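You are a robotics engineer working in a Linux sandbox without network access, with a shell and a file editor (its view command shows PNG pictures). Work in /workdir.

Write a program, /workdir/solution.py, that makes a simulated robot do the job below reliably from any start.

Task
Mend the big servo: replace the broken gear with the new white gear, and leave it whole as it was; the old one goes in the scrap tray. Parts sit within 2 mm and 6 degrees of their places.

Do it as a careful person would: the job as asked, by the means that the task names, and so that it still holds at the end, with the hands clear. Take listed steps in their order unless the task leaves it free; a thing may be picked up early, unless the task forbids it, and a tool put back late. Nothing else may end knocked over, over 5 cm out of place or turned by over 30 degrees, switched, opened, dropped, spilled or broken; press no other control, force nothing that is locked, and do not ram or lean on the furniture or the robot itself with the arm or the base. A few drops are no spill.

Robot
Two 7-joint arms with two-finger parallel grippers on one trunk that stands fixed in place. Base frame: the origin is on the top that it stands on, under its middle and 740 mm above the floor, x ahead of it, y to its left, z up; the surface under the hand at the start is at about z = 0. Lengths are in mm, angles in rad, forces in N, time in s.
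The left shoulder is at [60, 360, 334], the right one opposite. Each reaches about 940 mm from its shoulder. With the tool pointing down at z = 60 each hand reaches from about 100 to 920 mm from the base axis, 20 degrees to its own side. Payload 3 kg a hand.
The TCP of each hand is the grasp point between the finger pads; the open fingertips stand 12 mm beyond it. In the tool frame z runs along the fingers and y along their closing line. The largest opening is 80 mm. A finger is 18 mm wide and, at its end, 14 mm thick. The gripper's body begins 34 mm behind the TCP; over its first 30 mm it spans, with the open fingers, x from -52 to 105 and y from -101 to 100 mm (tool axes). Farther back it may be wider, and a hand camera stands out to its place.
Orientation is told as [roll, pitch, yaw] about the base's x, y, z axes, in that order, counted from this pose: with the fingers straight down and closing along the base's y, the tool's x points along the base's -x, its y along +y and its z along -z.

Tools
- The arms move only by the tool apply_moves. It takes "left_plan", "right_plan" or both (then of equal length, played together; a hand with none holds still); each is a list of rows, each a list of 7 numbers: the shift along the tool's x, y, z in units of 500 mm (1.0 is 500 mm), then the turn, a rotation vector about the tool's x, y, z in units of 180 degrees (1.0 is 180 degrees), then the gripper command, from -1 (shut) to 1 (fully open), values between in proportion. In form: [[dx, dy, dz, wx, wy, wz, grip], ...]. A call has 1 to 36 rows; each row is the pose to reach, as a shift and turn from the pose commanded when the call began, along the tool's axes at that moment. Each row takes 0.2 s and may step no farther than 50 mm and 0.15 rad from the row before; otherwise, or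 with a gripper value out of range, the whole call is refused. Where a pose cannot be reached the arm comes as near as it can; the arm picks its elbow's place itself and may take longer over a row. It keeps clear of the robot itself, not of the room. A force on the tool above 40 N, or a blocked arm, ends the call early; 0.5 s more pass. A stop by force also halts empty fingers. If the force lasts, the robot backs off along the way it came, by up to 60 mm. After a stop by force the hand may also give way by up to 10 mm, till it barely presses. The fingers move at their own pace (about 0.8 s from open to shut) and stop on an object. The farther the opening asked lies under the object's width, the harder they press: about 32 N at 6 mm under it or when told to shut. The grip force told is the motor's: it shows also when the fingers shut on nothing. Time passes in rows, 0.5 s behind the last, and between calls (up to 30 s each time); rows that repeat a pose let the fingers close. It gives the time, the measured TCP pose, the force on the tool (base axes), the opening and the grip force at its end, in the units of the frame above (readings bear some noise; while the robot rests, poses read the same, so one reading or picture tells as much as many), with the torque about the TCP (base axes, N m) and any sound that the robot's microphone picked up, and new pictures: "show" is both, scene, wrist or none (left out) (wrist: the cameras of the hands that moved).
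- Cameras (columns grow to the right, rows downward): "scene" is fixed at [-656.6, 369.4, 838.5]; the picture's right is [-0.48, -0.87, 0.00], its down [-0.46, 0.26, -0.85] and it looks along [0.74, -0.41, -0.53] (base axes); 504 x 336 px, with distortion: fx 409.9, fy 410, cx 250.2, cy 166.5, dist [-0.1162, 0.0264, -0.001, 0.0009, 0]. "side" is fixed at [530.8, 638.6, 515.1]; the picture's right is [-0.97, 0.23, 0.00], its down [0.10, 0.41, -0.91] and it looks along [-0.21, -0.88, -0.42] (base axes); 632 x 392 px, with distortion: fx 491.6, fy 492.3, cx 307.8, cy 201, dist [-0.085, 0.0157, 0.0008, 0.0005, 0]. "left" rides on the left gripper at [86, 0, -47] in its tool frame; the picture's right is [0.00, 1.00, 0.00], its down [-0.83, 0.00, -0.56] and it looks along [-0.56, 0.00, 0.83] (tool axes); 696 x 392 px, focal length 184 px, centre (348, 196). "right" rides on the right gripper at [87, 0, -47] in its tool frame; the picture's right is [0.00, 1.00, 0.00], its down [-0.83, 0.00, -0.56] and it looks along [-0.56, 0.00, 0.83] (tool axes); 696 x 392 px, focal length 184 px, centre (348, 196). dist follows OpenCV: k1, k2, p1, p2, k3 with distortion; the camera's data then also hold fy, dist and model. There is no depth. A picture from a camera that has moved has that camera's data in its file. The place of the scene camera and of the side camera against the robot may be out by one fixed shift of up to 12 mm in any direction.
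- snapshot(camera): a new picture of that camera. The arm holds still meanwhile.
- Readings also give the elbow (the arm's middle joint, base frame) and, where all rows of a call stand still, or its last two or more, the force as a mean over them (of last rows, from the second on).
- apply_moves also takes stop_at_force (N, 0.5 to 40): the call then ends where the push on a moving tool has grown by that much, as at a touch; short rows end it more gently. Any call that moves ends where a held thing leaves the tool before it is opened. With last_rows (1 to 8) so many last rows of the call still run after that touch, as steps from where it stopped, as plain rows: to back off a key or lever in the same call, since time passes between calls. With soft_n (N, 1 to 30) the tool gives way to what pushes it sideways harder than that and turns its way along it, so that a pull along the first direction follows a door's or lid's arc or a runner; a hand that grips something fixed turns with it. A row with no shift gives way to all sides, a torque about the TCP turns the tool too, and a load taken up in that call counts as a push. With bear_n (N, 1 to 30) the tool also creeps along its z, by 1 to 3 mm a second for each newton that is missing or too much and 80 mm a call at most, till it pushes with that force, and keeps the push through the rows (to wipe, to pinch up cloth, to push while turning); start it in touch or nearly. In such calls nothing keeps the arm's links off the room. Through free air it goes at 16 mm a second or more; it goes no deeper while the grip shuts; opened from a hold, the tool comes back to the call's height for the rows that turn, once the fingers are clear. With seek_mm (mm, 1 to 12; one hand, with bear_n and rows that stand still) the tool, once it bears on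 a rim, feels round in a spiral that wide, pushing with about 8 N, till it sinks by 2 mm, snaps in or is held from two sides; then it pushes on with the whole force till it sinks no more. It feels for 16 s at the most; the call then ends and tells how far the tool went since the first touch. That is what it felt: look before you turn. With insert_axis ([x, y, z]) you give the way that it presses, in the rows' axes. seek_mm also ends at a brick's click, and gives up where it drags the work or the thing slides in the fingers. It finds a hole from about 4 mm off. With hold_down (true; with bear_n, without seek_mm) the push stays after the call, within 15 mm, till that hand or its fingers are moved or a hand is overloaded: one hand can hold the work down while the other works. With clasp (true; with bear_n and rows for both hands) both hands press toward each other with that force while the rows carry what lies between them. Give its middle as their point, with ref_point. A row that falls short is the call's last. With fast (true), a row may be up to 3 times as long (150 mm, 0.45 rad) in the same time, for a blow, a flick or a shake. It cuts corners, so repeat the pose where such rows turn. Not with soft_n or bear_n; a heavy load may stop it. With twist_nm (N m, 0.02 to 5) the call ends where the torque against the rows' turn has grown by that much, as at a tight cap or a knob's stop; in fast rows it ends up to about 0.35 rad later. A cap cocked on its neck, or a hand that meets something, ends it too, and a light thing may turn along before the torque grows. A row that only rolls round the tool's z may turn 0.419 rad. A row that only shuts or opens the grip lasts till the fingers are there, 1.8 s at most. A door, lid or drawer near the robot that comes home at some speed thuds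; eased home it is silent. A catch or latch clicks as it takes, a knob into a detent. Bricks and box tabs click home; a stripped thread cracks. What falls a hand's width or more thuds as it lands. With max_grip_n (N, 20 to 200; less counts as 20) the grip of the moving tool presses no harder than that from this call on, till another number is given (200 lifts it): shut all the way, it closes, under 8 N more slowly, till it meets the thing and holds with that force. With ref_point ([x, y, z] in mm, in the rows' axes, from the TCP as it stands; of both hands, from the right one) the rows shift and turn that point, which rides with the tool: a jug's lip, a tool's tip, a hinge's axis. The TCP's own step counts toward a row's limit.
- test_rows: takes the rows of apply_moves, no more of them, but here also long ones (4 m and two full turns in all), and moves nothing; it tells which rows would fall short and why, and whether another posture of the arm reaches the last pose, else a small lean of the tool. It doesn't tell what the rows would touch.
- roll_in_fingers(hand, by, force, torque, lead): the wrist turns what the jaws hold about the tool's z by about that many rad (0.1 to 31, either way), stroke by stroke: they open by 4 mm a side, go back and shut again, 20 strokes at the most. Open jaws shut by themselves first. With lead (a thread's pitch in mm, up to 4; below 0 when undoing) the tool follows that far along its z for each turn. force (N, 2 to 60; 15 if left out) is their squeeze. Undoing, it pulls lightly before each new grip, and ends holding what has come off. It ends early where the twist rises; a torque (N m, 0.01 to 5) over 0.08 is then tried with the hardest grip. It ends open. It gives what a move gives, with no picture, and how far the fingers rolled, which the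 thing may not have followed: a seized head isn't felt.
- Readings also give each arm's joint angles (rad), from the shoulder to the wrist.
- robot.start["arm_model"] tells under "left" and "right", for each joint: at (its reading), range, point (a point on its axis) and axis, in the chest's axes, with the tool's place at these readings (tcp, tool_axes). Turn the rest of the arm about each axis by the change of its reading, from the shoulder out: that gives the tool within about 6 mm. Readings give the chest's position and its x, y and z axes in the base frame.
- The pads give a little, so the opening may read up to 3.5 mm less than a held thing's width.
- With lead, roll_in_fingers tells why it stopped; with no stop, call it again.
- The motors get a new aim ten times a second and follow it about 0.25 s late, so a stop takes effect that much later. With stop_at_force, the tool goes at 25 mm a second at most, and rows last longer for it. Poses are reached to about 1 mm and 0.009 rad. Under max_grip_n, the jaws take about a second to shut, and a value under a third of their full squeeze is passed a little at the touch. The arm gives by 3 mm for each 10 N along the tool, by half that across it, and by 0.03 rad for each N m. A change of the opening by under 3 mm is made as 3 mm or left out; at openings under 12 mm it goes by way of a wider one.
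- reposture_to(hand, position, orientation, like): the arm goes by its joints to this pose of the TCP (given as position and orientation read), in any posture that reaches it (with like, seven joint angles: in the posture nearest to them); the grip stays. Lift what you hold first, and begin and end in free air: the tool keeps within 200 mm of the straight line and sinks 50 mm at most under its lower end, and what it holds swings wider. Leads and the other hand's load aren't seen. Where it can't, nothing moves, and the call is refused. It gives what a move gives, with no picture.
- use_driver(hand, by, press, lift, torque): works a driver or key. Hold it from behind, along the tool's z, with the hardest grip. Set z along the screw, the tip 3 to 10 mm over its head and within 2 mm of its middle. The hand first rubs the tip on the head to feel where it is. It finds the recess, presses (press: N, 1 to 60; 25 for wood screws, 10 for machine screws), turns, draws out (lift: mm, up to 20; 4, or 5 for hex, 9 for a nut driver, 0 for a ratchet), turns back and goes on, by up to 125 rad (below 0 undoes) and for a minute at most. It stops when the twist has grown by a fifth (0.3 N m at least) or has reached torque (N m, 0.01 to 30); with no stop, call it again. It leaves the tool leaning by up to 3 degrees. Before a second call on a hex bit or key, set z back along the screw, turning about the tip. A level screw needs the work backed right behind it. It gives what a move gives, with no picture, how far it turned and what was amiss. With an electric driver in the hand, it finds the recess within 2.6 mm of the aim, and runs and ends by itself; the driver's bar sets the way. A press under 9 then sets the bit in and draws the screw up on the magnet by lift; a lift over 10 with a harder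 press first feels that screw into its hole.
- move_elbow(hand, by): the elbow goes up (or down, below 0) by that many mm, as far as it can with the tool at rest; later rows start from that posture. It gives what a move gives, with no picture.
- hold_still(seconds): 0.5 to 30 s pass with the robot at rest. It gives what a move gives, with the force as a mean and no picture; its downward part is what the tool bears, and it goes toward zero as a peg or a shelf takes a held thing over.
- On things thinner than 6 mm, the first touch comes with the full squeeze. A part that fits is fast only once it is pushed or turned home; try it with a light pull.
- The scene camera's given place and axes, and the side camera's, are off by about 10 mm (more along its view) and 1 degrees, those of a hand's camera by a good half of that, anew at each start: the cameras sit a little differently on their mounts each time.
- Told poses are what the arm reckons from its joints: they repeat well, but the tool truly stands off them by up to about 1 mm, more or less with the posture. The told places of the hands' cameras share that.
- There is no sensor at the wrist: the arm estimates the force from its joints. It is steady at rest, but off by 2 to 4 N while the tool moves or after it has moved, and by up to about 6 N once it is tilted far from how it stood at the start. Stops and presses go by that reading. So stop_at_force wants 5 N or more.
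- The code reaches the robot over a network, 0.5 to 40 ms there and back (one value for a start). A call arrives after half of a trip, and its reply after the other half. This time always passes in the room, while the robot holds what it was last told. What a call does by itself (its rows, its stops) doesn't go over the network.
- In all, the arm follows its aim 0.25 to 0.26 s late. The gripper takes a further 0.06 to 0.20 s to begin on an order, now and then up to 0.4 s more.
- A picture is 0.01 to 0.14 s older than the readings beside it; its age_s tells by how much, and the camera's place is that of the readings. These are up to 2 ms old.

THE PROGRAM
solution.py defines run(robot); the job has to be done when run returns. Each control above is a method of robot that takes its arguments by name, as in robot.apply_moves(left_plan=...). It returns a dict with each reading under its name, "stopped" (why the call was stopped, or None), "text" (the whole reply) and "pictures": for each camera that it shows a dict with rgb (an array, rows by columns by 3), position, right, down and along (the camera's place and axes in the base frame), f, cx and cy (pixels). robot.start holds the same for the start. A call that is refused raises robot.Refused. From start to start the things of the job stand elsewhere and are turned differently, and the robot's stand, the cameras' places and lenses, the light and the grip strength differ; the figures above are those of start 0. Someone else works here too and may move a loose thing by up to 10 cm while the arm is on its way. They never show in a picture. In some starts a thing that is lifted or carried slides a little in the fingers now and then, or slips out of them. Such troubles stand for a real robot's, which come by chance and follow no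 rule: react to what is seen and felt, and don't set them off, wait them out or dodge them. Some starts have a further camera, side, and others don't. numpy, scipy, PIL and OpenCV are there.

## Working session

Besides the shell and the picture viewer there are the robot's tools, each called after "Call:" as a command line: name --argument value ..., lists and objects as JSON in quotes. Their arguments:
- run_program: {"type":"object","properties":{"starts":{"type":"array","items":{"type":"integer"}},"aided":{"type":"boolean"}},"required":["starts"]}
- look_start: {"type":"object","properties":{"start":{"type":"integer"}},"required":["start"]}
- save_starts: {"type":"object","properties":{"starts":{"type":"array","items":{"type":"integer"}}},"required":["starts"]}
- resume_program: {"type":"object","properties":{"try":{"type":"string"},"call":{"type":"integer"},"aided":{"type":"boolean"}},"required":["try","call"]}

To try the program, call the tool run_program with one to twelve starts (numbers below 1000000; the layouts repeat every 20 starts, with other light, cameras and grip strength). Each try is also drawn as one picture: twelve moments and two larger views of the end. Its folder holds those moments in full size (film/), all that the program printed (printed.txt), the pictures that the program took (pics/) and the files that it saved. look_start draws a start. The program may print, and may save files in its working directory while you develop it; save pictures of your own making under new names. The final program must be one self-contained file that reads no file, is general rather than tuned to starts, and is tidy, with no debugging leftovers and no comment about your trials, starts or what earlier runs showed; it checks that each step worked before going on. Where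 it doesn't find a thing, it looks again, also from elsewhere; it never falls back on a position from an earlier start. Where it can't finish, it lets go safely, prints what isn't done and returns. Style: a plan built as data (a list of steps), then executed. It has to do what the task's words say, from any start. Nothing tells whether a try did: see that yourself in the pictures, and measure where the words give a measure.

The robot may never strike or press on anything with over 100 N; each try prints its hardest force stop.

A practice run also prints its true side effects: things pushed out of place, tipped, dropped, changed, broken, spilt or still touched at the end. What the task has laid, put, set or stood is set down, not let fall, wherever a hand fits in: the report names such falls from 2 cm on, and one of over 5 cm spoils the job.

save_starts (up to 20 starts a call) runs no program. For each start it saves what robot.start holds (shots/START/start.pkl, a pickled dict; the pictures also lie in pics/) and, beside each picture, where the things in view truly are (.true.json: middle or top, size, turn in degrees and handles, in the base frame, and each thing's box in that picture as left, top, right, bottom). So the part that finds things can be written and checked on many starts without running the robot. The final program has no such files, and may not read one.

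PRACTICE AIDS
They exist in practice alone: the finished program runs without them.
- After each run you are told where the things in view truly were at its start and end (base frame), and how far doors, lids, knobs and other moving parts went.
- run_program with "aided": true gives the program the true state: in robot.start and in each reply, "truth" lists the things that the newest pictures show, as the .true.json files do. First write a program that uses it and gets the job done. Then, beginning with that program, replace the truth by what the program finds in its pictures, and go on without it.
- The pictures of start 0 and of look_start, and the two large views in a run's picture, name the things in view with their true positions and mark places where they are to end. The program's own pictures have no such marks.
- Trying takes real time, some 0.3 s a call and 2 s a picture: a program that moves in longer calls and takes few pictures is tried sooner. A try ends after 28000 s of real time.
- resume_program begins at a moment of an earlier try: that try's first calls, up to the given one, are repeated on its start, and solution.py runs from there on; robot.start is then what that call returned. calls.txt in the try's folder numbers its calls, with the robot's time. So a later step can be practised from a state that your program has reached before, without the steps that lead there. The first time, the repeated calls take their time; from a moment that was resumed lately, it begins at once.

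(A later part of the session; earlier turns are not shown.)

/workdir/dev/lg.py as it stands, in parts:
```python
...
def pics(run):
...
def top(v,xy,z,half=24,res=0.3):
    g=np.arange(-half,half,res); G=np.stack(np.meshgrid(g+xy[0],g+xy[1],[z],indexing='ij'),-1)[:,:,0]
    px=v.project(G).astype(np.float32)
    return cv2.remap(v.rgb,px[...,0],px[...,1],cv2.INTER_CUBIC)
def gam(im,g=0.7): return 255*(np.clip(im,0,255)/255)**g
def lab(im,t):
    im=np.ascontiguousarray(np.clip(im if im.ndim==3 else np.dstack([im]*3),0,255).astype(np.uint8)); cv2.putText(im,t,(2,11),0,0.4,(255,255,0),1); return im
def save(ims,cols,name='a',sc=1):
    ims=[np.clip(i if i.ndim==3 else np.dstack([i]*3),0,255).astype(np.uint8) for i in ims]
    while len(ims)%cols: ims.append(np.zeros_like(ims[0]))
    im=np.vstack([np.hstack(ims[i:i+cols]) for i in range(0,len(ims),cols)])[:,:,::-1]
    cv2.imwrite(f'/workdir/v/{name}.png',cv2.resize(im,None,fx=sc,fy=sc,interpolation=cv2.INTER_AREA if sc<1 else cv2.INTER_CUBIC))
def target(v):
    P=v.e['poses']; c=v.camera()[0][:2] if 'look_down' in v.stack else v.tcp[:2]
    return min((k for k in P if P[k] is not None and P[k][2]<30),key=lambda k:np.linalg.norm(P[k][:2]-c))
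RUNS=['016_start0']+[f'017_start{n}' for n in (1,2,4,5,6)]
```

```bash
cd /workdir; cat src/a_head.py src/b_hand.py
```

```text
"""Mend the big servo: swap its broken gear for the new white one.

Lengths are in mm, angles in rad, forces in N. A pose is (x, y, z, tilt about x, tilt about y, yaw)
of the middle of a thing's underside; a hand's aim is (position, axes) of its tool.
"""
import math
from dataclasses import dataclass

import cv2
import numpy as np
from scipy.optimize import least_squares
from scipy.spatial.transform import Rotation

X, Y, Z, TILT_X, TILT_Y, YAW = range(6)
UP = np.array([0.0, 0.0, 1.0])


class Trouble(Exception):
    """A step cannot be finished."""


# ---------------------------------------------------------------- shapes

def turn(x=0.0, y=0.0, z=0.0):
    return Rotation.from_rotvec([x, y, z]).as_matrix()


def wrap(angle):
    return (angle + math.pi) % (2 * math.pi) - math.pi


def level_pose(x, y, z=0.0, yaw=0.0):
    return np.array([x, y, z, 0.0, 0.0, yaw])


def axes_of(pose):
    return turn(pose[TILT_X], pose[TILT_Y]) @ turn(z=pose[YAW])


def placed(points, pose):
    return points @ axes_of(pose).T + pose[:3]


def rings(radius, *heights, count=48):
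    angle = np.linspace(0, 2 * math.pi, count, endpoint=False)
    return np.vstack([np.c_[radius * np.cos(angle), radius * np.sin(angle), np.full(count, z)] for z in heights])


def corners(length, width, *heights):
    return np.array([[i * length / 2, j * width / 2, z] for z in heights for i in (-1, 1) for j in (-1, 1)])


def slab(length, width, height, pitch=6.0):
    x, y = (np.linspace(-side / 2, side / 2, math.ceil(side / pitch) + 1) for side in (length, width))
    return np.array([[i, j, height] for i in x for j in y])


def rounded(length, width, radius, height):
    return np.vstack([rings(radius, 0, count=16) + c for c in corners(length - 2 * radius, width - 2 * radius, height)])


def frame(length, width, height):
    points = slab(length, width, height, 4.0)
    return points[(np.abs(points[:, 0]) > length / 2 - 1) | (np.abs(points[:, 1]) > width / 2 - 1)]


# ---------------------------------------------------------------- the hands

TOOL_DOWN = np.diag([-1.0, 1.0, -1.0])
FINGERTIP = 12.0        # beyond the tool's point
GRIP_FORCE = 30
SHOULDER_HEIGHT, UPPER_ARM, FOREARM, WRIST_OFFSET, WRIST_HEIGHT = 334.0, 327.0, 393.0, 88.0, 207.0


def pointing(yaw, lean=0.0):
    """Tool axes that close across the given yaw; a lean above 0 lifts the camera's side."""
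    return turn(z=yaw) @ turn(y=lean) @ TOOL_DOWN


def yaw_of(axes):
    return math.atan2(-axes[0, 1], axes[1, 1])


class Hand:
    """One arm with its gripper and its camera."""

    def __init__(self, robot, side):
        self.robot, self.side, self.reply = robot, side, robot.start
        self.outward = 1 if side == "left" else -1
        self.shoulder = np.array(robot.start["arm_model"][side]["point"][0][:2])
        self.opening = min(80.0, self.width)
        self.aim = self.position, self.axes
        self.mount = np.zeros(6)    # shift and turn of the camera from its told place
        self.heard = ""

    @property
    def position(self):
        return np.array(self.reply[self.side + "_position"], float)

    @property
    def axes(self):
        return Rotation.from_euler("xyz", self.reply[self.side + "_orientation"]).as_matrix() @ TOOL_DOWN

    @property
    def force(self):
        return np.array(self.reply[self.side + "_contact_force"], float)

    @property
    def width(self):
        return self.reply[self.side + "_gripper_width"]

    def polar(self, position, axes):
        """Radius and bearing from the shoulder, height, and the wrist's turn from the middle of its range."""
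        x, y = position[:2] - self.shoulder
        bearing = math.atan2(y, x)
        return np.array([math.hypot(x, y), bearing, position[2],
                         wrap(yaw_of(axes) - bearing + self.outward * math.pi / 4)])

    def comfortable(self, position, axes):
        """Whether the arm holds this aim with ease, and without its elbow swinging out toward a side wall."""
        radius, bearing, z, wrist = self.polar(position - WRIST_HEIGHT * axes[:, 2], axes)
        ahead, above = radius - WRIST_OFFSET, z - SHOULDER_HEIGHT
        span = math.hypot(ahead, above)
        slope = math.atan2(above, ahead) + math.acos(
            np.clip((UPPER_ARM ** 2 + span ** 2 - FOREARM ** 2) / (2 * UPPER_ARM * span), -1, 1))
        elbow_out = self.outward * UPPER_ARM * math.cos(slope) * math.sin(bearing)
        return 280 < radius < 740 and abs(wrist) < 2.55 and (elbow_out < 50 or slope < math.pi / 2)

    def path(self, start, goal, step=40.0, swing=0.13):
        """Aims on the way to the goal: round the shoulder, and never past the wrist's stop."""
        first = self.polar(*start)
        change = self.polar(*goal) - first
        spin = change[1] + change[3]
        tip = Rotation.from_matrix(turn(z=-spin) @ goal[1] @ start[1].T).as_rotvec()
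        length = math.hypot(change[0], change[2], change[1] * (first[0] + max(change[0], 0)))
        count = max(1, math.ceil(length / step), math.ceil((abs(spin) + np.linalg.norm(tip)) / swing))
        aims = []
        for share in np.arange(1, count + 1) / count:
            radius, bearing, z, _ = first + share * change
            position = np.r_[self.shoulder + radius * np.array([math.cos(bearing), math.sin(bearing)]), z]
            aims.append((position, turn(z=share * spin) @ turn(*share * tip) @ start[1]))
        return aims

    def rows(self, aims):
        position, axes = self.aim
        rows = [[*(p - position) @ axes / 500, *Rotation.from_matrix(axes.T @ a).as_rotvec() / math.pi,
                 self.opening / 40 - 1] for p, a in aims]
        return {self.side + "_plan": np.array(rows).tolist()}

    def reaches(self, *goals):
        aims = [self.aim]
        for goal in goals:
            aims += self.path(aims[-1], goal, step=150.0, swing=0.9)
        try:
            return "every row is in reach" in self.robot.test_rows(**self.rows(aims[1:]))["text"]
        except self.robot.Refused:
            return False

    def move(self, position, axes=None, step=40.0, **limits):
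        """Go to an aim. False if the arm was stopped or fell short."""
        aims = self.path(self.aim, (position, self.aim[1] if axes is None else axes), step)
        self.heard = ""
        for first in range(0, len(aims), 22):
            batch = aims[first:first + 22]
            self.reply = self.robot.apply_moves(**self.rows(batch), **limits)
            self.heard += self.reply["text"]
            if self.reply["stopped"] or "out of reach" in self.reply["text"] \
                    or np.linalg.norm(batch[-1][0] - self.position) > 14:
                self.aim = self.position, self.axes
                return False
            self.aim = batch[-1]
        return True

    def rise(self, by, step=15.0):
        return self.move(self.aim[0] + by * UP, step=step)

    def settle(self, position, axes, step=3.0):
        """Go to an aim in free air, and make up for what the joints stick."""
        arrived = self.move(self.aim[0] + position - self.position, axes @ self.axes.T @ self.aim[1], step)
        for _ in range(4):
            miss = position - self.position
            if not arrived or (np.abs(miss[:2]).max() < 0.2 and abs(miss[2]) < 0.4):
                break
            arrived = self.move(self.aim[0] + 0.8 * miss)
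        return arrived

    def set_jaws(self, opening):
        self.opening = opening
        self.reply = self.robot.apply_moves(**self.rows([self.aim] * 3), max_grip_n=GRIP_FORCE)
        if self.reply["stopped"]:
            self.aim = self.position, self.axes

    def look(self):
        return View(self.robot.snapshot(camera=self.side)["pictures"][self.side], self)
```

```bash
cd /workdir; cat src/c_vision.py src/d_things.py
```

```text
# ---------------------------------------------------------------- seeing

COMPASS = rings(1.0, 0)[:, :2]


def balanced(rgb):
    """The picture with the colour of its largest plain area, the table, made grey."""
    pixels = rgb[::6, ::6].reshape(-1, 3).astype(float)
    pixels = pixels[pixels.sum(1) > 90]
    shares = pixels / pixels.sum(1, keepdims=True)
    cast = np.median(shares, 0)
    for spread in (0.03, 0.015):
        cast = shares[np.abs(shares - cast).max(1) < spread].mean(0)
    return (rgb / (3 * cast)).astype(np.float32)


@dataclass(frozen=True)
class Tint:
    hue: float          # degrees
    spread: float
    saturation: float   # the least that counts

    def strength(self, rgb, zoom=1):
        """How strongly each pixel shows the colour; 0 where it does not."""
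        smooth = cv2.GaussianBlur(rgb, (0, 0), 0.4 * zoom)
        hue, saturation, value = cv2.split(cv2.cvtColor(np.maximum(smooth, 1), cv2.COLOR_RGB2HSV))
        match = np.clip(2 - 2 * np.abs((hue - self.hue + 180) % 360 - 180) / self.spread, 0, 1)
        return np.where(saturation * match > self.saturation, saturation * value * match, 0).astype(np.float32)


RED, BLUE, BRASS, ORANGE = Tint(-8, 22, 0.2), Tint(225, 45, 0.25), Tint(43, 18, 0.3), Tint(20, 12, 0.4)


class View:
    """A picture of a hand's camera, with what is needed to relate it to the room."""

    def __init__(self, picture, hand):
        self.rgb, self.hand = balanced(picture["rgb"]), hand
        self.told_place = np.array(picture["position"], float)
        self.told_axes = np.array([picture["right"], picture["down"], picture["along"]], float).T
        self.focal, self.centre = picture["f"], np.array([picture["cx"], picture["cy"]], float)
        self.size = np.array(self.rgb.shape[1::-1])

    def camera(self):
        mount = self.hand.mount
        return self.told_place + self.told_axes @ mount[:3], self.told_axes @ turn(*mount[3:])

    def project(self, points):
        place, axes = self.camera()
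        seen = (points - place) @ axes
        return self.centre + self.focal * seen[..., :2] / np.maximum(seen[..., 2:], 1e-3)

    def lifted(self, xy, z):
        """The point at height z that hides the given point of the table."""
        place = self.camera()[0]
        return xy + (place[:2] - xy) * z / place[2]

    def sample(self, points):
        """The colours at a grid of points; black outside the picture."""
        pixels = self.project(points).astype(np.float32)
        return cv2.remap(self.rgb, pixels[..., 0], pixels[..., 1], cv2.INTER_LINEAR)

    def outline(self, points, tint, slack):
        """How far the patch of a colour near these points extends in each direction; NaN where it is cut off."""
        expected = self.project(points)
        low = np.clip(expected.min(0) - slack, 0, self.size).astype(int)
        high = np.clip(expected.max(0) + slack, 0, self.size).astype(int)
        if (high - low).min() < 8:
            return None
        zoom = 3
        crop = cv2.resize(self.rgb[low[1]:high[1], low[0]:high[0]], None, fx=zoom, fy=zoom,
                          interpolation=cv2.INTER_CUBIC)
        strength = tint.strength(crop, zoom)
        mask = strength > 0.45 * cv2.dilate(strength, np.ones((4 * zoom + 1,) * 2))
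        mask = cv2.morphologyEx(mask.astype(np.uint8), cv2.MORPH_OPEN, np.ones((2 * zoom - 1,) * 2))
        edges = cv2.findContours(mask, cv2.RETR_EXTERNAL, cv2.CHAIN_APPROX_NONE)[0]
        area = cv2.contourArea(cv2.convexHull(expected.astype(np.float32))) * zoom ** 2
        edges = [(edge[:, 0] + 0.5) / zoom - 0.5 + low for edge in edges if cv2.contourArea(edge) > 0.3 * area]
        if not edges:
            return None
        edge = min(edges, key=lambda e: np.linalg.norm(e.mean(0) - expected.mean(0)))
        extent = edge @ COMPASS.T
        farthest = edge[extent.argmax(0)]
        whole = (farthest > low + 1).all(1) & (farthest < high - 2).all(1)
        return np.where(whole, extent.max(0), np.nan) if whole.mean() > 0.4 else None

    def misfit(self, points, outline):
        return ((self.project(points) @ COMPASS.T).max(0) - outline)[~np.isnan(outline)]


def fit_pose(sightings, shape, guess, free):
    """The pose in which a shape fills the sighted outlines best, and the pixels that are left over."""
    pose = guess.copy()

    def misfit(values):
        pose[list(free)] = values[1:]
        points = placed(shape, pose)
        return np.concatenate([view.misfit(points, outline) + values[0] for view, outline in sightings]
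                              + [values[:1]])

    best = least_squares(misfit, np.r_[0.0, guess[list(free)]], loss="soft_l1", f_scale=0.4, x_scale="jac").x
    return pose, float(np.abs(misfit(best)).mean())


def fit_mount(hand, sightings, shape, guess):
    """Set the camera's mount so that all sightings agree on one upright shape; gives its pose and the misfit."""
    pose = guess.copy()

    def misfit(values):
        hand.mount, pose[:2] = values[:6], values[6:8]
        points = placed(shape, pose)
        leash = values[:6] / [15, 15, 25, 0.015, 0.015, 0.015]
        return np.concatenate([view.misfit(points, outline) + values[8] for view, outline in sightings]
                              + [leash, values[8:]])

    best = least_squares(misfit, np.r_[hand.mount, guess[:2], 0.0], loss="soft_l1", f_scale=0.4, x_scale="jac").x
    return pose, float(np.abs(misfit(best)).mean())


CELL = 2.0
TABLE = np.stack(np.meshgrid(np.arange(20, 640, CELL), np.arange(-480, 440, CELL), [0.0], indexing="ij"), -1)[:, :, 0]


def patches(mask, least, most):
    """The patches of a mask over TABLE that have a fitting area, largest first, each as its points."""
    count, labels, stats, _ = cv2.connectedComponentsWithStats(mask.astype(np.uint8))
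    areas = stats[:, cv2.CC_STAT_AREA] * CELL ** 2
    order = [i for i in np.argsort(-areas) if i > 0 and least < areas[i] < most]
    return [TABLE[labels == i][:, :2] for i in order]


def box_round(points):
    """The level pose of the smallest rectangle round some points, its x along the longer side."""
    (x, y), (a, b), angle = cv2.minAreaRect(points.astype(np.float32))
    return level_pose(x, y, yaw=math.radians(angle if a > b else angle + 90))


def mean_over(views, feature, z=0.0):
    """A feature of the colours at height z over TABLE, averaged over the views, less its usual value."""
    colours = [view.sample(TABLE + z * UP) for view in views]
    shown = [cv2.erode((c.sum(-1) > 0).astype(np.uint8), np.ones((3, 3))) for c in colours]
    total, count = sum(feature(c) * s for c, s in zip(colours, shown)), sum(shown)
    mean = total / np.maximum(count, 1)
    return np.where(count > 0, mean - np.median(mean[count > 0]), 0).astype(np.float32)


def find_edges(image, depth, yaws, least):
    """The level pose at which a figure's edges step up most in an image over TABLE, or None.

    depth(x, y) tells how far a point lies inside the figure."""
    span = np.arange(-220, 221, CELL)
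    offsets = np.stack(np.meshgrid(span, span, indexing="ij"), -1)
    best_score, best = least, None
    for yaw in yaws:
        inside = depth(*np.moveaxis(offsets @ turn(z=yaw)[:2, :2], -1, 0))
        kernel = inside * np.exp(-(inside / 4) ** 2)
        kernel = np.where(kernel > 0, kernel / kernel.clip(min=0).sum(), -kernel / kernel.clip(max=0).sum())
        score = cv2.filter2D(image, -1, kernel, borderType=cv2.BORDER_CONSTANT)
        score[:30] = score[-30:] = 0
        i, j = np.unravel_index(score.argmax(), score.shape)
        if score[i, j] > best_score:
            weights = np.exp(25 * (score / score[i, j] - 1))
            weights[np.linalg.norm(TABLE - TABLE[i, j], axis=-1) > 2 * CELL] = 0
            best_score, best = score[i, j], level_pose(*np.average(TABLE, (0, 1), weights)[:2], yaw=yaw)
    return best


def find_leaflet(views):
    """The foot of the leaning leaflet, x pointing away: a long step from the table to the paper."""
    light = mean_over(views, lambda rgb: np.log(rgb.mean(-1) + 10))
    return find_edges(light, lambda x, y: np.where(np.abs(y) < LEAFLET_WIDTH / 2, x, 0),
                      np.radians(np.arange(-40, 41, 1.0)), 0.15)


def find_mat(views):
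    def greenness(rgb):
        return np.clip((rgb @ [-0.5, 1, -0.5]) / (rgb.mean(-1) + 10), -0.02, 0.1)

    return find_edges(mean_over(views, greenness, MAT_TOP),
                      lambda x, y: np.minimum(MAT_SIZE[0] / 2 - np.abs(x), MAT_SIZE[1] / 2 - np.abs(y)),
                      np.radians(np.arange(-90, 90, 1.5)), 0.03)


# ---------------------------------------------------------------- the things

PIN_TOP, SHAFT_TOP = 70.5, 86.0
LEAFLET_WIDTH, LEAFLET_DEPTH, LEAFLET_HEIGHT = 420.0, 193.0, 265.0
MAT_SIZE, MAT_TOP, TRAY_FLOOR = (160.0, 150.0), 6.0, 4.0

DISC = rings(17, 4, 10)
GEAR = np.vstack([rings(12.8, 0, 4), rings(6, 10)])
OUTPUT_GEAR = np.vstack([rings(12.8, 0, 5), rings(9, 11), rings(4, 24)])
COVER = np.vstack([corners(64, 32, 0, 29), corners(84, 28, 0, 3)])
TRAY = np.vstack([rounded(100, 80, 8, 20), rounded(92, 72, 6, 0)])

# What a hand has to keep clear of, as points on the tops of things.
CASE_BULK = np.vstack([slab(110, 56, 5), slab(84, 36, 25), slab(64, 32, 48), rings(13, 53) + [2, 0, 0],
                       [[-17, 0, PIN_TOP], [2, 0, PIN_TOP]]])
COVER_BULK = np.vstack([slab(64, 32, 29), slab(84, 28, 3)])
TRAY_BULK = np.vstack([frame(100, 80, 20), frame(90, 70, 12)])
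MAT_BULK = np.vstack([frame(*MAT_SIZE, MAT_TOP)] + [np.vstack([rings(7, 14, count=16), [0, 0, 19]]) + [x, y, 0]
                                                    for x in (-56.5, 0, 56.5) for y in (-50, 0, 50)])
LEAFLET_BULK = np.array([[share * LEAFLET_DEPTH, y, share * LEAFLET_HEIGHT] for share in np.linspace(0, 1, 28)
                         for y in np.linspace(-0.52, 0.52, 36) * LEAFLET_WIDTH])
ROBOT_BULK = np.vstack([rings(70, 20, 150, 300)] + [rings(95, 20, 150) + [45, y, 0] for y in (-360, 360)])


@dataclass
class Part:
    name: str
    shape: np.ndarray       # points of its convex hull
    bulk: np.ndarray
    tint: Tint
    width: float            # between the jaws
    grip: float             # height of the tool's point over its underside
    along: float            # of its seat, from the middle of the servo
    seat: float             # height of its underside on the seat
    entry: float            # height of its underside at which it meets its pin or shaft
    snap: float = 0.0       # how far to aim below the seat to snap it home
    boxy: bool = False      # can only be held across its width
    pose: np.ndarray = None
    seated: bool = True


def make_parts():
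    return {part.name: part for part in (
        Part("disc", DISC, DISC, RED, 33.4, 13.5, -17, 79, SHAFT_TOP, snap=6),
        Part("cover", COVER, COVER_BULK, BLUE, 31.7, 24, 0, 48, SHAFT_TOP, snap=8, boxy=True),
        Part("output gear", OUTPUT_GEAR, OUTPUT_GEAR, None, 24.6, 12.7, -17, 62, PIN_TOP),
        Part("brass gear", GEAR, GEAR, BRASS, 24.6, 12.7, 2, 57.5, PIN_TOP),
        Part("broken gear", GEAR, GEAR, None, 24.4, 12.7, -17, 53, PIN_TOP),
        Part("white gear", GEAR, GEAR, None, 24.6, 12.7, -17, 53, PIN_TOP, seated=False))}


def clearance(points, aim, opening, load=None):
    """The least distance between some points and the hand, with what it holds and all that lies behind it."""
    jaw = opening / 2
    blocks = [(-9, 9, jaw, jaw + 14, FINGERTIP), (-12, 12, jaw, jaw + 28, -8), (-52, 105, -101, 101, -34)]
    if load is not None:
        x, y = np.abs(load.shape[:, :2]).max(0)
        blocks.append((-x, x, -y, y, load.grip))
    x, y, z = ((points - aim[0]) @ aim[1]).T
    y = np.abs(y)
    least = 1000.0
    for back, front, inner, outer, end in blocks:
        gaps = np.array([np.maximum(back - x, x - front), np.maximum(inner - y, y - outer), z - end])
        least = np.min(np.linalg.norm(gaps.clip(min=0), axis=0) + gaps.max(0).clip(max=0), initial=least)
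    return least
```

```bash
cd /workdir; cat src/e_job.py; cat dev/hooks.py dev/truthloc.py dev/build.sh dev/lg.py
```

```text
# ---------------------------------------------------------------- the job

OVERVIEWS = [((370, -150, 250), math.pi / 2), ((300, -30, 250), 0.0), ((250, 90, 260), 0.0),
             ((290, 200, 230), math.pi / 2)]
REST = {"left": (430, 430, 380), "right": (430, -330, 380)}
CAMERA_AHEAD = 87.0     # along the tool's x

# Looks at the disc that fix a camera's mount: turn of the wrist, and where the disc lies in the tool's axes.
MOUNT_LOOKS = [(0, (65, 0, 80)), (0, (45, 45, 35)), (1.0, (70, -30, 45)), (1.0, (0, 0, 28)), (0, (0, 0, 28)),
               (0, (45, -45, 35)), (-1.2, (0, 0, 28)), (-1.2, (70, 30, 45)), (0, (CAMERA_AHEAD, 0, 45))]


class Job:
    def __init__(self, robot):
        self.hands = {side: Hand(robot, side) for side in ("right", "left")}
        self.hand = self.hands["right"]
        self.parts = make_parts()
        self.fixed = {"robot": ROBOT_BULK}
        self.servo = {}         # its pose as each arm reckons it
        self.tray = self.mat = self.leaflet = None
        self.load = None        # the part in the working hand
        self.hold = None        # its place and axes in the tool's axes

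    # -------- getting about

    def obstacles(self, but=None, whole_servo=False):
        clouds = list(self.fixed.values())
        for part in self.parts.values():
            if part.pose is not None and part is not but and part is not self.load:
                clouds.append(placed(part.bulk, part.pose))
            if whole_servo:
                clouds.append(placed(part.bulk, self.seat_of(part)))
        return np.vstack(clouds)

    def seat_of(self, part):
        servo = self.servo.get(self.hand.side, self.servo["right"])
        return level_pose(*placed(np.array([part.along, 0, 0]), servo)[:2], part.seat, servo[YAW])

    def route(self, goal):
        """Up, across at the lowest height that is clear, and down."""
        hand, points = self.hand, self.obstacles()[len(ROBOT_BULK):]
        lowest = max(hand.aim[0][2], goal[0][2])
        for z in np.arange(lowest, max(lowest, 190) + 1, 10):
            start, end = ((np.r_[position[:2], z], axes) for position, axes in (hand.aim, goal))
            if all(clearance(points, aim, hand.opening, self.load) > 9 for aim in hand.path(start, end, 12.0)):
                break
        if z > 200 and goal[0][2] < z:
            return start, (np.r_[goal[0][:2], max(goal[0][2], 200)], goal[1]), goal
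        return start, end, goal

    def can_go(self, *goals):
        return all(self.hand.comfortable(*goal) for goal in goals) \
            and self.hand.reaches(*self.route(goals[0]), *goals[1:])

    def go(self, goal):
        hand = self.hand
        for position, axes in self.route(goal):
            if np.abs(position - hand.aim[0]).max() > 0.5 or np.abs(axes - hand.aim[1]).max() > 0.01:
                if not hand.move(position, axes, step=40 if self.load is None else 25):
                    return False
        return True

    def lower(self, z, step=2.5):
        """Let the tool's point down in short steps. False as soon as something bears it."""
        hand = self.hand
        sag = hand.position[2] - hand.aim[0][2]
        while hand.aim[0][2] + sag > z + 0.1:
            if not hand.rise(max(-step, z - sag - hand.aim[0][2]), step=1.3) \
                    or hand.position[2] - hand.aim[0][2] > sag + 1.4:
                return False
        return True

    def use(self, side):
        if self.hand.side != side:
            self.rest()
            self.hand = self.hands[side]

    def rest(self):
        hand = self.hand
        position = np.array(REST[hand.side], float)
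        if not (hand.rise(max(0, 150 - hand.aim[0][2]), step=30) and hand.move(position, pointing(0))):
            raise Trouble(f"the {hand.side} hand cannot get clear")

    # -------- learning the bench

    def survey(self):
        for side in ("left", "right"):
            self.hand = self.hands[side]
            self.hand.move(np.r_[self.hand.aim[0][:2], 380])
        self.hand = self.hands["left"]
        self.rest()
        self.hand = self.hands["right"]
        views = self.overview()
        self.leaflet = find_leaflet(views)
        disc = self.parts["disc"]
        spots = [view.lifted(patch.mean(0), disc.seat + 8) for view in views
                 for patch in patches((RED.strength(view.sample(TABLE)) > 0) & self.before_leaflet(), 900, 3500)[:1]]
        if len(spots) < 2:
            raise Trouble("the servo is not in sight")
        disc.pose = level_pose(*np.median(spots, 0), disc.seat)
        disc.pose, _ = fit_mount(self.hand, self.sightings(views, disc, 25), disc.shape, disc.pose)
        self.leaflet = find_leaflet(views)
        self.fixed["leaflet"] = placed(LEAFLET_BULK, self.leaflet)
        self.find_servo(views)
        self.learn_mount(views)
        self.mat = find_mat(views)
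        self.fixed["mat"] = placed(MAT_BULK, self.mat)
        self.find_tray(views)

    def overview(self):
        views = []
        for position, yaw in OVERVIEWS:
            if self.go((np.array(position, float), pointing(yaw))):
                views.append(self.hand.look())
        return views

    def before_leaflet(self):
        local = (TABLE - self.leaflet[:3]) @ axes_of(self.leaflet)
        return (local[..., 0] < -4) | (np.abs(local[..., 1]) > LEAFLET_WIDTH / 2 + 1.2 * local[..., 0])

    def sightings(self, views, part, slack):
        found = [(view, view.outline(placed(part.shape, part.pose), part.tint, slack)) for view in views]
        return [(view, outline) for view, outline in found if outline is not None]

    def find_servo(self, views):
        """The servo lies from its disc toward its blue cover."""
        disc, cover = self.parts["disc"], self.parts["cover"]
        offsets = slab(120, 120, 0, 1.0).reshape(121, 121, 3)
        blue = np.prod([BLUE.strength(view.sample(offsets + [*disc.pose[:2], 77])) > 0 for view in views[1:3]], 0)
        x, y, _ = offsets[blue > 0].mean(0)
        print('servo yaw', math.degrees(math.atan2(y, x)))
        self.set_servo(disc.pose[:2], math.pi / 2)

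    def set_servo(self, disc_xy, yaw):
        middle = disc_xy - self.parts["disc"].along * np.array([math.cos(yaw), math.sin(yaw)])
        self.servo[self.hand.side] = level_pose(*middle, yaw=yaw)
        self.fixed["servo"] = placed(CASE_BULK, self.servo["right"])
        for part in self.parts.values():
            if part.seated:
                part.pose = self.seat_of(part)

    def working_yaw(self):
        """The yaw at which this hand closes across the servo with its wrist most at ease."""
        servo = self.servo["right"]
        return min((servo[YAW], servo[YAW] + math.pi), key=lambda yaw: abs(self.hand.polar(servo[:3], pointing(yaw))[3]))

    def learn_mount(self, views=()):
        hand, disc = self.hand, self.parts["disc"]
        sightings = self.sightings(views, disc, 25)
        misfit = None
        for swing, offset in MOUNT_LOOKS:
            axes = pointing(self.working_yaw() - hand.outward * swing)
            goal = disc.pose[:3] + 10 * UP - axes @ offset, axes
            if clearance(self.obstacles(), goal, hand.opening) > 10 and self.can_go(goal) and self.go(goal):
                sightings += self.sightings([hand.look()], disc, 35)
                if len(sightings) > 2:
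                    disc.pose, misfit = fit_mount(hand, sightings, disc.shape, disc.pose)
        print('mount', hand.side, len(sightings), misfit, hand.mount.round(3), disc.pose[:2])
        if len(sightings) < 5 or misfit > 1:
            raise Trouble(f"the {hand.side} camera does not get a clear sight of the disc")
        self.set_servo(disc.pose[:2], self.servo["right"][YAW])

    def find_tray(self, views):
        found = [patch for view in views for patch in
                 patches((ORANGE.strength(view.sample(TABLE)) > 0) & self.before_leaflet(), 4000, 16000)[:1]]
        if not found:
            return False
        guess = box_round(max(found, key=len))
        sightings = [(view, view.outline(placed(TRAY, guess), ORANGE, 15)) for view in views]
        sightings = [(view, outline) for view, outline in sightings if outline is not None]
        self.tray, misfit = min((fit_pose(sightings, TRAY, guess + level_pose(0, 0, yaw=yaw), (X, Y, YAW))
                                 for yaw in (0, math.pi / 2)), key=lambda fit: fit[1])
        self.fixed["tray"] = placed(TRAY_BULK, self.tray)
        return True

    # -------- holding

    def grip_on(self, part, yaw):
        return part.pose[:3] + part.grip * UP, pointing(yaw)

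    def aim_with_load(self, pose):
        """The aim that brings the held part to a pose."""
        axes = axes_of(pose) @ self.hold[1].T
        return pose[:3] - axes @ self.hold[0], axes

    def holding(self):
        return self.load is not None and abs(self.hand.width - self.load.width) < 2.5

    def close_on(self, part, grip, opening):
        """From over the part: go down round it and close. True if it is held."""
        hand = self.hand
        hand.set_jaws(opening)
        position, axes = grip
        if not (hand.move(position + 6 * UP, stop_at_force=12) and hand.settle(position + 4 * UP, axes)
                and self.lower(position[2])):
            print('blocked', hand.position, grip[0])
            return False
        hand.set_jaws(0)
        self.load = part
        offset = (part.pose[:3] - hand.position) @ hand.axes
        self.hold = offset * [1, 0, 1], hand.axes.T @ axes_of(part.pose)
        print('closed', part.name, hand.width, offset.round(2))
        if not self.holding():
            self.load = None
            hand.set_jaws(opening)
        return self.load is not None

    def let_go(self, pose, gap=4):
        part, hand = self.load, self.hand
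        hand.set_jaws(part.width + 2 * gap)
        part.pose, self.load = pose, None
        hand.rise(35)

    def choose_grip(self, part):
        """The grip on a loose part, and the opening for it, that leave the most room."""
        points = self.obstacles(but=part)
        points = points[(np.linalg.norm(points[:, :2] - part.pose[:2], axis=1) < 190)
                        & (points[:, 2] > part.pose[Z] + part.grip - FINGERTIP - 0.5)]
        yaws = part.pose[YAW] + np.radians([0, 180] if part.boxy else np.arange(0, 360, 7.5))
        options = []
        for yaw in yaws:
            grip = self.grip_on(part, yaw)
            for gap in (8, 5.5, 3.5):
                room = min(clearance(points, grip, part.width + 2 * gap), gap)
                options.append((room - 0.5 * abs(wrap(yaw - self.working_yaw())), room, grip, part.width + 2 * gap))
        for _, room, grip, opening in sorted(options, key=lambda option: -option[0]):
            if room > 0 and self.can_go((grip[0] + 35 * UP, grip[1]), grip):
                return grip, opening
        raise Trouble(f"no hand fits round the {part.name}")

    def look_down_on(self, part, yaw):
        for swing in (0, 0.5, -0.5, 1, -1, 1.5, -1.5, 2.2, -2.2):
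            for height in (45, 65, 90, 120):
                axes = pointing(yaw + swing)
                goal = part.pose[:3] + (height + part.grip - 12) * UP - CAMERA_AHEAD * axes[:, 0], axes
                if clearance(self.obstacles(), goal, self.hand.opening) > 9 and self.can_go(goal):
                    return self.hand.look() if self.go(goal) else None

    def pick_up(self, part):
        for _ in range(6):
            self.hand.set_jaws(80)
            self.locate(part)
            grip, opening = self.choose_grip(part)
            self.go((grip[0] + 35 * UP, grip[1]))
            if not self.still_there(part):
                continue
            if self.close_on(part, grip, opening):
                self.hand.look()
                self.hand.rise(30, step=8)
                if self.holding():
                    return
                self.load = None
            else:
                self.hand.rise(35)
        raise Trouble(f"the {part.name} cannot be picked up")

    def free_spot(self, part):
        """A pose on the bare table, with room for the hand, near the servo but well away from other things."""
        points = self.obstacles(whole_servo=True)
        radius = np.linalg.norm(part.shape[:, :2], axis=1).max()
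        servo = self.servo["right"]
        options = []
        for spot in TABLE[::10, ::10][self.before_leaflet()[::10, ::10]]:
            distance = np.linalg.norm(points[:, :2] - spot[:2], axis=1)
            on_mat = (np.abs((spot - self.mat[:3]) @ axes_of(self.mat))[:2] < np.array(MAT_SIZE) / 2).all()
            if distance.min() < radius + 25 or on_mat or self.hand.polar(spot, TOOL_DOWN)[0] < 310:
                continue
            for swing in (0, 0.5, -0.5, 1, -1, 1.6, -1.6):
                aim = spot + part.grip * UP, pointing(self.working_yaw() + swing)
                if self.hand.comfortable(*aim):
                    room = clearance(points[distance < 200], aim, part.width + 16)
                    if room > 10:
                        cost = np.linalg.norm(spot[:2] - servo[:2]) + 60 * abs(swing) - 3 * min(room, 30) \
                            - min(distance.min() - radius, 50)
                        options.append((cost, aim, level_pose(*spot, yaw=servo[YAW] + swing)))
        for _, aim, pose in sorted(options, key=lambda option: option[0])[:40]:
            if self.can_go((aim[0] + 20 * UP, aim[1]), aim):
                return aim
        raise Trouble(f"there is no free spot for the {part.name}")

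    def set_down(self, aim):
        """Set the held part down with the tool at this aim. False if it was lost on the way."""
        hand, part = self.hand, self.load
        self.go((aim[0] + 20 * UP, aim[1]))
        if self.holding():
            hand.move(aim[0] + 4 * UP, stop_at_force=10)
            hand.look()
            self.lower(aim[0][2])
        if not self.holding():
            self.load = None
            return False
        x, y, _ = hand.position + hand.axes @ self.hold[0]
        lengthwise = hand.axes @ self.hold[1][:, 0]
        self.let_go(level_pose(x, y, aim[0][2] - part.grip, math.atan2(lengthwise[1], lengthwise[0])))
        return True

    # -------- the steps

    def lift_out(self, part):
        hand = self.hand
        grip = self.grip_on(part, self.working_yaw())
        for _ in range(3):
            if not self.go((grip[0] + 35 * UP, grip[1])):
                continue
            hand.look()
            if self.close_on(part, grip, part.width + 14):
                hand.look()
                part.seated = False
                hand.rise(4, step=1.5)
                hand.rise(part.entry + 8 - part.seat, step=6)
                hand.look()
                return
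            hand.rise(35)
        raise Trouble(f"the {part.name} does not come off")

    def take_off(self, name):
        part = self.parts[name]
        self.lift_out(part)
        if not self.holding():
            self.load = None
        while self.load is None or not self.set_down(self.free_spot(part)):
            self.pick_up(part)

    def tray_aim(self, part):
        points = self.obstacles()
        options = [(self.tray[:3] + axes_of(self.tray) @ [x, y, TRAY_FLOOR + part.grip], pointing(self.tray[YAW] + yaw))
                   for x, y in ((0, 0), (8, 0), (-8, 0), (0, 12), (0, -12)) for yaw in np.radians(np.arange(0, 360, 15))]
        rooms = [clearance(points, aim, part.width + 8) for aim in options]
        for i in np.argsort(rooms)[::-1]:
            if rooms[i] > 4 and self.can_go((options[i][0] + 30 * UP, options[i][1]), options[i]):
                return options[i]

    def scrap(self, name):
        part = self.parts[name]
        if self.tray_aim(part) is None:
            self.use("left")
            self.servo["left"] = self.servo["right"]
        self.lift_out(part)
        if not self.holding():
            self.load = None
        while self.load is None or not self.set_down(self.tray_aim(part)):
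            self.pick_up(part)
        self.hand.look()
        self.use("right")

    def put_on(self, name):
        part, hand = self.parts[name], self.hand
        for _ in range(4):
            self.pick_up(part)
            if abs(part.pose[TILT_X]) + abs(part.pose[TILT_Y]) > 0.1:
                self.set_down(self.free_spot(part))
                continue
            seat = self.seat_of(part)
            axes = pointing(self.working_yaw())
            position = seat[:3] - axes @ self.hold[0]
            over = position + (part.entry - part.seat) * UP
            self.go((over + 14 * UP, axes))
            if not self.holding():
                self.load = None
                continue
            hand.look()
            for dx, dy in ((0, 0), (0, 1.2), (0, -1.2), (1.2, 0), (-1.2, 0)):
                hand.settle(over + [dx, dy, 3], axes)
                if self.lower(position[2] + (1.5 if part.snap else 0.3)):
                    break
                print('caught', name, dx, dy, hand.position - position, hand.force)
                hand.rise(over[2] + 5 - hand.aim[0][2], step=5)
            else:
                self.set_down(self.free_spot(part))
                continue
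            if part.snap:
                level = hand.aim[0][2]
                for _ in range(10):
                    hand.rise(-1.2, step=0.6)
                    print('press', name, 'snap' in hand.heard, (hand.position - position).round(1), hand.force)
                    if 'snap' in hand.heard or hand.force[2] > 32:
                        break
                hand.rise(hand.position[2] - hand.aim[0][2] - 0.5)
            hand.look()
            self.let_go(seat, gap=6)
            part.seated = True
            hand.look()
            return
        raise Trouble(f"the {name} does not go on")


PLAN = [
    (Job.survey,),
    (Job.take_off, "disc"),
    (Job.take_off, "cover"),
    (Job.take_off, "output gear"),
    (Job.take_off, "brass gear"),
    (Job.scrap, "broken gear"),
    (Job.put_on, "white gear"),
    (Job.put_on, "brass gear"),
    (Job.put_on, "output gear"),
    (Job.put_on, "cover"),
    (Job.put_on, "disc"),
    (Job.rest,),
]


def run(robot):
    job = Job(robot)
    for step, *names in PLAN:
        print(step.__name__, *names)
        try:
            step(job, *names)
        except Trouble as trouble:
            print("not done:", trouble)
            return


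# ======== practice hooks ========
import pickle, sys, time, traceback, builtins
NAMES = {'disc': 'servo disc', 'cover': 'gear cover'}
LOG = []
STD = ('time:', 'left_', 'right_', 'chest', 'head pan', 'left joints allow', 'right joints allow', 'stops so far')
OUT = []
def print(*a):
    OUT.append(f'[{len(LOG)}] ' + ' '.join(str(x) for x in a))
class Rec:
    def __init__(s, robot):
        s._r = robot; s.start = robot.start; s.Refused = robot.Refused; s.truth = {}; s.job = None; s.note(robot.start); s.rel = None
    def note(s, r):
        for t in r.get('truth') or []:
            if 'centre' in t: s.truth[t['name']] = t
    def __getattr__(s, name):
        def call(**kw):
            r = getattr(s._r, name)(**kw)
            if name == 'test_rows': return r
            old = dict(s.truth); s.note(r); j = s.job; r0 = r
            if name == 'snapshot': r = {**j.hand.reply, 'stopped': None, **r}
            e = {k: v for k, v in r.items() if k not in ('pictures', 'text')}
            f = sys._getframe(1); st = []
            while f and f.f_code.co_name != 'run': st.append(f.f_code.co_name); f = f.f_back
            e.update(call=name, stack=st[::-1], load=j.load.name if j.load else None, side=j.hand.side, mount=j.hand.mount.copy(), aim=j.hand.aim,
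                     poses={k: None if p.pose is None else p.pose.copy() for k, p in j.parts.items()}, hold=j.hold)
            e['pictures'] = {k: {**p, 'rgb': cv2.imencode('.png', p['rgb'])[1]} for k, p in (r.get('pictures') or {}).items()}
            LOG.append(e)
            for l in r['text'].split('\n'):
                if l and not l.startswith(STD) and name != 'snapshot': print('   >>', l[:150])
            if r.get('stopped'): print('   STOP', r['stopped'], r[j.hand.side + '_position'], '/'.join(st[::-1]))
            held = NAMES.get(j.load.name, j.load.name) if j.load else None
            now = {t['name'] for t in r.get('truth') or []}
            for k, t in s.truth.items():
                if k in old and k != held and not (k == 'ball bearing' and held == 'output gear'):
                    d = np.array(t['centre']) - old[k]['centre']
                    if np.abs(d).max() > 2 or abs(t['tilt'] - old[k]['tilt']) > 3: print('   MOVED', k, old[k]['centre'], '->', t['centre'], 'yaw', old[k]['yaw'], t['yaw'], 'tilt', t['tilt'], 'tcp', r[j.hand.side + '_position'], '/'.join(st[::-1]))
            if held in now:
                R = Rotation.from_euler('xyz', r[j.hand.side + '_orientation']).as_matrix() @ TOOL_DOWN
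                rel = np.r_[(np.array(s.truth[held]['centre']) - r[j.hand.side + '_position']) @ R, s.truth[held]['tilt'] / 3]
                if s.rel is None: s.rel = rel
                if np.abs(rel - s.rel).max() > 1.4:
                    print('   SLID', held, s.rel.round(1), '->', rel.round(1), 'tcp', r[j.hand.side + '_position'], 'w', r[j.hand.side + '_gripper_width'], '/'.join(st[::-1])); s.rel = rel
            elif held is None: s.rel = None
            return r0
        return call
_run, _init = run, Job.__init__
def init(self, robot):
    robot.job = self; self.rec = robot; _init(self, robot)
Job.__init__ = init
def true_pose(job, part):
    t = job.rec.truth[NAMES.get(part.name, part.name)]
    off = job.servo['right'][:2] - job.rec.cover0
    p = level_pose(*(np.array(t['centre'][:2]) + off), t['foot_top_z'][0], math.radians(t['yaw'] + 180))
    if t['tilt'] > 5: p[TILT_X] = math.radians(t['tilt']); p[Z] = t['centre'][2] - 5
    return p
def run(robot):
    rec = Rec(robot); t0 = time.process_time()
    if 'gear cover' in rec.truth: rec.cover0 = np.array(rec.truth['gear cover']['centre'][:2])
    try: _run(rec)
    except Exception: print(traceback.format_exc()[-700:])
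    pickle.dump(LOG, open('log.pkl', 'wb'))
    open('out.txt', 'w').write('\n'.join(OUT) + '\n')
    builtins.print('calls', len(LOG), 'cpu %.0f' % (time.process_time() - t0), '| last:', OUT[-1][-200:])
def locate(self, part):
    for _ in range(3):
        part.pose = true_pose(self, part)
        try: grip, _ = self.choose_grip(part); yaw = yaw_of(grip[1])
        except Trouble: yaw = self.working_yaw()
        self.look_down_on(part, yaw)
        if self.still_there(part, False): return
def still_there(self, part, look=True):
    if look: self.hand.look()
    return np.abs(true_pose(self, part) - part.pose)[:2].max() < 1.5
Job.locate, Job.still_there = locate, still_there
#!/bin/bash
cd /workdir; cat src/[a-z]_*.py "$@" > solution.py; python3 -m py_compile solution.py && wc -l solution.py
import pickle,time,glob,sys
for f in sorted(glob.glob('/workdir/src/[a-d]_*.py')): exec(open(f).read())
NAMES = {'disc': 'servo disc', 'cover': 'gear cover'}
class H: pass
def pics(run):
    L=pickle.load(open(f'/workdir/runs/{run}/log.pkl','rb'))
    for i,e in enumerate(L):
        for k,p in e['pictures'].items():
            h=H(); h.mount=e['mount'] if i>40 else L[45]['mount']
            v=View({**p,'rgb':cv2.imdecode(p['rgb'],-1)},h)
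            v.e=e; v.i=i+1; v.run=run; v.stack='/'.join(e['stack']); s=e['side']
            v.tcp=np.array(e[s+'_position']); v.R=Rotation.from_euler('xyz', e[s+'_orientation']).as_matrix() @ TOOL_DOWN
            v.truth={t['name']:t for t in e.get('truth') or [] if 'centre' in t}
            yield v
def top(v,xy,z,half=24,res=0.3):
    g=np.arange(-half,half,res); G=np.stack(np.meshgrid(g+xy[0],g+xy[1],[z],indexing='ij'),-1)[:,:,0]
    px=v.project(G).astype(np.float32)
    return cv2.remap(v.rgb,px[...,0],px[...,1],cv2.INTER_CUBIC)
def gam(im,g=0.7): return 255*(np.clip(im,0,255)/255)**g
def lab(im,t):
    im=np.ascontiguousarray(np.clip(im if im.ndim==3 else np.dstack([im]*3),0,255).astype(np.uint8)); cv2.putText(im,t,(2,11),0,0.4,(255,255,0),1); return im
def save(ims,cols,name='a',sc=1):
    ims=[np.clip(i if i.ndim==3 else np.dstack([i]*3),0,255).astype(np.uint8) for i in ims]
    while len(ims)%cols: ims.append(np.zeros_like(ims[0]))
    im=np.vstack([np.hstack(ims[i:i+cols]) for i in range(0,len(ims),cols)])[:,:,::-1]
    cv2.imwrite(f'/workdir/v/{name}.png',cv2.resize(im,None,fx=sc,fy=sc,interpolation=cv2.INTER_AREA if sc<1 else cv2.INTER_CUBIC))
def target(v):
    P=v.e['poses']; c=v.camera()[0][:2] if 'look_down' in v.stack else v.tcp[:2]
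    return min((k for k in P if P[k] is not None and P[k][2]<30),key=lambda k:np.linalg.norm(P[k][:2]-c))
RUNS=['016_start0']+[f'017_start{n}' for n in (1,2,4,5,6)]
```

```bash
cd /workdir; cat dev/t5.py dev/t6.py dev/tl.py; ls runs/017_start1 runs/017_start1/film; cat runs/017_start2/out.txt | head -100
```

```text
exec(open('/workdir/dev/lg.py').read())
from scipy.optimize import minimize
def prof(v,xy,z,rs):
    G=np.array([rings(r,z,count=96) for r in rs])+[xy[0],xy[1],0]
    return np.log(v.sample(G).mean(-1)+10)
np.set_printoptions(linewidth=250,suppress=True)
ims=[]
for k,z,rs in (('output gear',11,np.arange(3,10.6,.4)),('brass gear',10,np.arange(.2,7.5,.4)),('brass gear',4,np.arange(9.6,15,.4)),('white gear',4,np.arange(9.6,15,.4)),('output gear',5,np.arange(9.6,15,.4))):
  print(k,z,'\n',(rs*10).round().astype(int))
  for r in RUNS:
    vs=[v for v in pics(r) if 'look_down' in v.stack and target(v)==k]; v=vs[-1]; p=v.e['poses'][k]
    f=lambda xy:-np.sum(np.diff(prof(v,xy,p[2]+z,rs).mean(1))**2)
    g=min(([p[0]+i,p[1]+j] for i in np.arange(-1.5,1.6,.5) for j in np.arange(-1.5,1.6,.5)),key=f)
    xy=minimize(f,g,method='Nelder-Mead',options=dict(initial_simplex=g+np.array([[0,0],[.3,0],[0,.3]]),xatol=.02)).x
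    P=prof(v,xy,p[2]+z,rs); q=P.mean(1)
    F=np.abs(np.fft.rfft(prof(v,xy,p[2]+z,[12.2])[0]))
    print(' ',((q-q[-1])*100).round().astype(int),(xy-p[:2]).round(1),'N',F[10:].argmax()+10)
    if z==11: ims.append(gam(top(v,xy,11,15,0.13)*1.5))
save(ims,6)
exec(open('/workdir/dev/lg.py').read())
P=make_parts()
for r in sys.argv[1:] or RUNS:
    ref=None; out=[]
    for v in pics(r):
        k=v.e['load']
        if not k: ref=None; continue
        if ref is None: ref=v; out.append('| '+k[:3]); continue
        o,A=ref.e['hold']; pts=(P[k].shape*[.9,.9,1]@A.T+o)@ref.R.T+ref.tcp
        s,l=picture_shift(ref,v,pts)
        out.append('%.1f,%.1f(%.0f)'%(s[0],s[1],l*100))
    print(r,' '.join(out))
import pickle,time,glob
for f in 'a_head b_hand c_vision'.split(): exec(open(f'/workdir/src/{f}.py').read())
LEAFLET_WIDTH=420
class H: pass
def load(n,name,h): return View(pickle.load(open(f'/workdir/runs/014_start{n}/{name}.pkl','rb')),h)
def truth(n, name):
    t = pickle.load(open(f'/workdir/runs/014_start{n}/truth.pkl', 'rb'))
    return [x for x in t if x['name'] == name][0]
def hand(n):
    h=H(); h.mount=pickle.load(open(f'/workdir/runs/014_start{n}/cal.pk','rb'))[:6]; return h
STARTS=[0,2,3,4,5,6,7,8,9,10,11,12]
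def save(ims,cols,name='a',sc=1):
    ims=[np.clip(i if i.ndim==3 else np.dstack([i]*3),0,255).astype(np.uint8) for i in ims]
    while len(ims)%cols: ims.append(np.zeros_like(ims[0]))
    im=np.vstack([np.hstack(ims[i:i+cols]) for i in range(0,len(ims),cols)])[:,:,::-1]
    cv2.imwrite(f'/workdir/v/{name}.png',cv2.resize(im,None,fx=sc,fy=sc,interpolation=cv2.INTER_AREA if sc<1 else cv2.INTER_CUBIC))
runs/017_start1:
calls.txt
film
film.png
log.pkl
out.txt
pics
printed.txt
solution.py

runs/017_start1/film:
00_0s.png
01_25s.png
02_46s.png
03_64s.png
04_85s.png
05_107s.png
06_135s.png
07_168s.png
08_214s.png
09_251s.png
10_310s.png
11_373s.png
[0] survey
[13] servo yaw 89.53361860758058
[29] mount right 9 0.3368247921602524 [ 2.424 -0.244 -4.491 -0.007 -0.007  0.   ] [202.8607325  -16.64459552]
[29] take_off disc
[42] closed disc 33.0 [ 0.11 -0.06 13.6 ]
[44]    >> heard: pop
[54] take_off cover
[65] closed cover 31.5 [-0.16  0.17 23.9 ]
[67]    >> heard: pop
[77] take_off output gear
[90] closed output gear 24.5 [ 0.18  0.   12.7 ]
[102] take_off brass gear
[111] closed brass gear 24.5 [-0.62  0.18 12.1 ]
[123] scrap broken gear
[135] closed broken gear 24.5 [-0.21  0.04 12.  ]
[148] put_on white gear
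[163] closed white gear 24.5 [-0.13 -0.36 12.8 ]
[171]    SLID white gear [ 0.1 -0.   7.8  8.3] -> [0.1 0.3 7.5 4.7] tcp [359.3, -279.9, 15.5] w 24.5 put_on/set_down/lower/rise/move
[172]    SLID white gear [0.1 0.3 7.5 4.7] -> [-1.3  0.3  7.6  1.7] tcp [360.3, -280.3, 13.6] w 24.4 put_on/set_down/lower/rise/move
[173]    SLID white gear [-1.3  0.3  7.6  1.7] -> [-1.3  0.4  8.7  0. ] tcp [360.4, -280.3, 13.7] w 32.5 put_on/set_down/let_go/set_jaws
[191] closed white gear 24.3 [-0.59 -0.13 12.6 ]
[214] put_on brass gear
[227] closed brass gear 24.3 [-0.12  0.21 12.9 ]
[248] put_on output gear
[265] closed output gear 24.4 [-0.08  0.57 13.1 ]
[284] put_on cover
[301] closed cover 31.5 [-0.05  0.19 24.3 ]
[326] press cover False [0.  0.2 1.6] [ 0.5 -1.   3.6]
[327] press cover False [0.1 0.3 1.5] [-0.2 -2.1  7.9]
[328] press cover False [0.1 0.3 1.4] [-0.9 -3.2 12.1]
[329] press cover False [0.2 0.3 1.4] [-1.6 -4.4 16.2]
[330] press cover False [0.1 0.4 1.3] [-0.3 -2.6 19.1]
[331]    >> heard: snap
[331] press cover True [0.2 0.3 0.4] [-3.6 -5.5 24.5]
[336] put_on disc
[349] closed disc 33.1 [-0.36 -0.03 13.7 ]
[364] press disc False [0.3 0.8 1. ] [-0.5  0.7  2. ]
[365] press disc False [0.4 0.9 0.9] [-1.2  0.1  5.8]
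[366] press disc False [0.5 1.1 0.8] [-1.9 -0.5  9.3]
[367] press disc False [0.4 0.9 0.7] [-2.7 -1.6 12.7]
[368]    >> heard: snap
[368] press disc True [ 0.2  1.1 -0.5] [-3.7 -2.7 17.2]
[373] rest
```

View /workdir/start0/pics/000_scene.png

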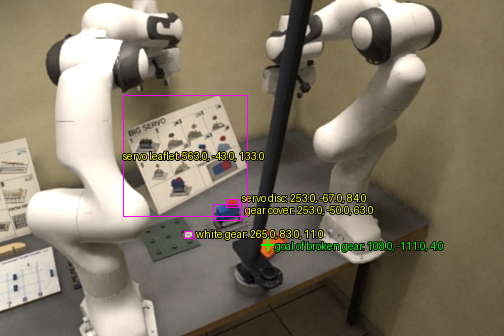

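View /workdir/start0/pics/000_side.png

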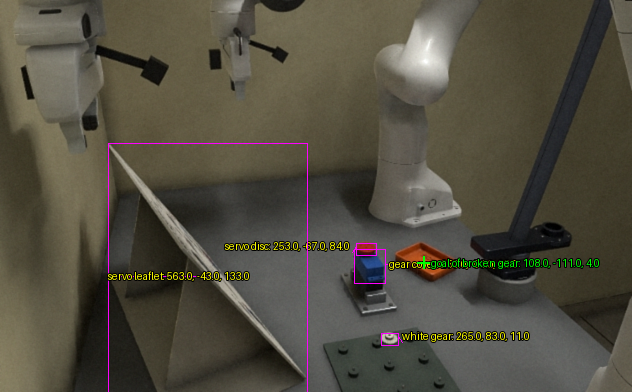

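```bash
cd /workdir; cat > dev/t7.py <<'E'
exec(open('/workdir/dev/lg.py').read())
ims=[]
for r in RUNS:
    for k in ('white gear','brass gear','output gear','cover','disc'):
        vs=[v for v in pics(r) if 'look_down' in v.stack and target(v)==k]
        v=vs[0]; p=v.e['poses'][k]
        half=24 if 'gear' in k or k=='disc' else 48
        ims.append(lab(gam(top(v,p[:2],p[2]+(8 if k!='cover' else 29),half,half/110)),r[-2:]+k))
save(ims,5)
E
python3 dev/t7.py
```

```text
Traceback (most recent call last):
  File "/workdir/dev/t7.py", line 6, in <module>
    v=vs[0]; p=v.e['poses'][k]
      ~~^^^
IndexError: list index out of range
```

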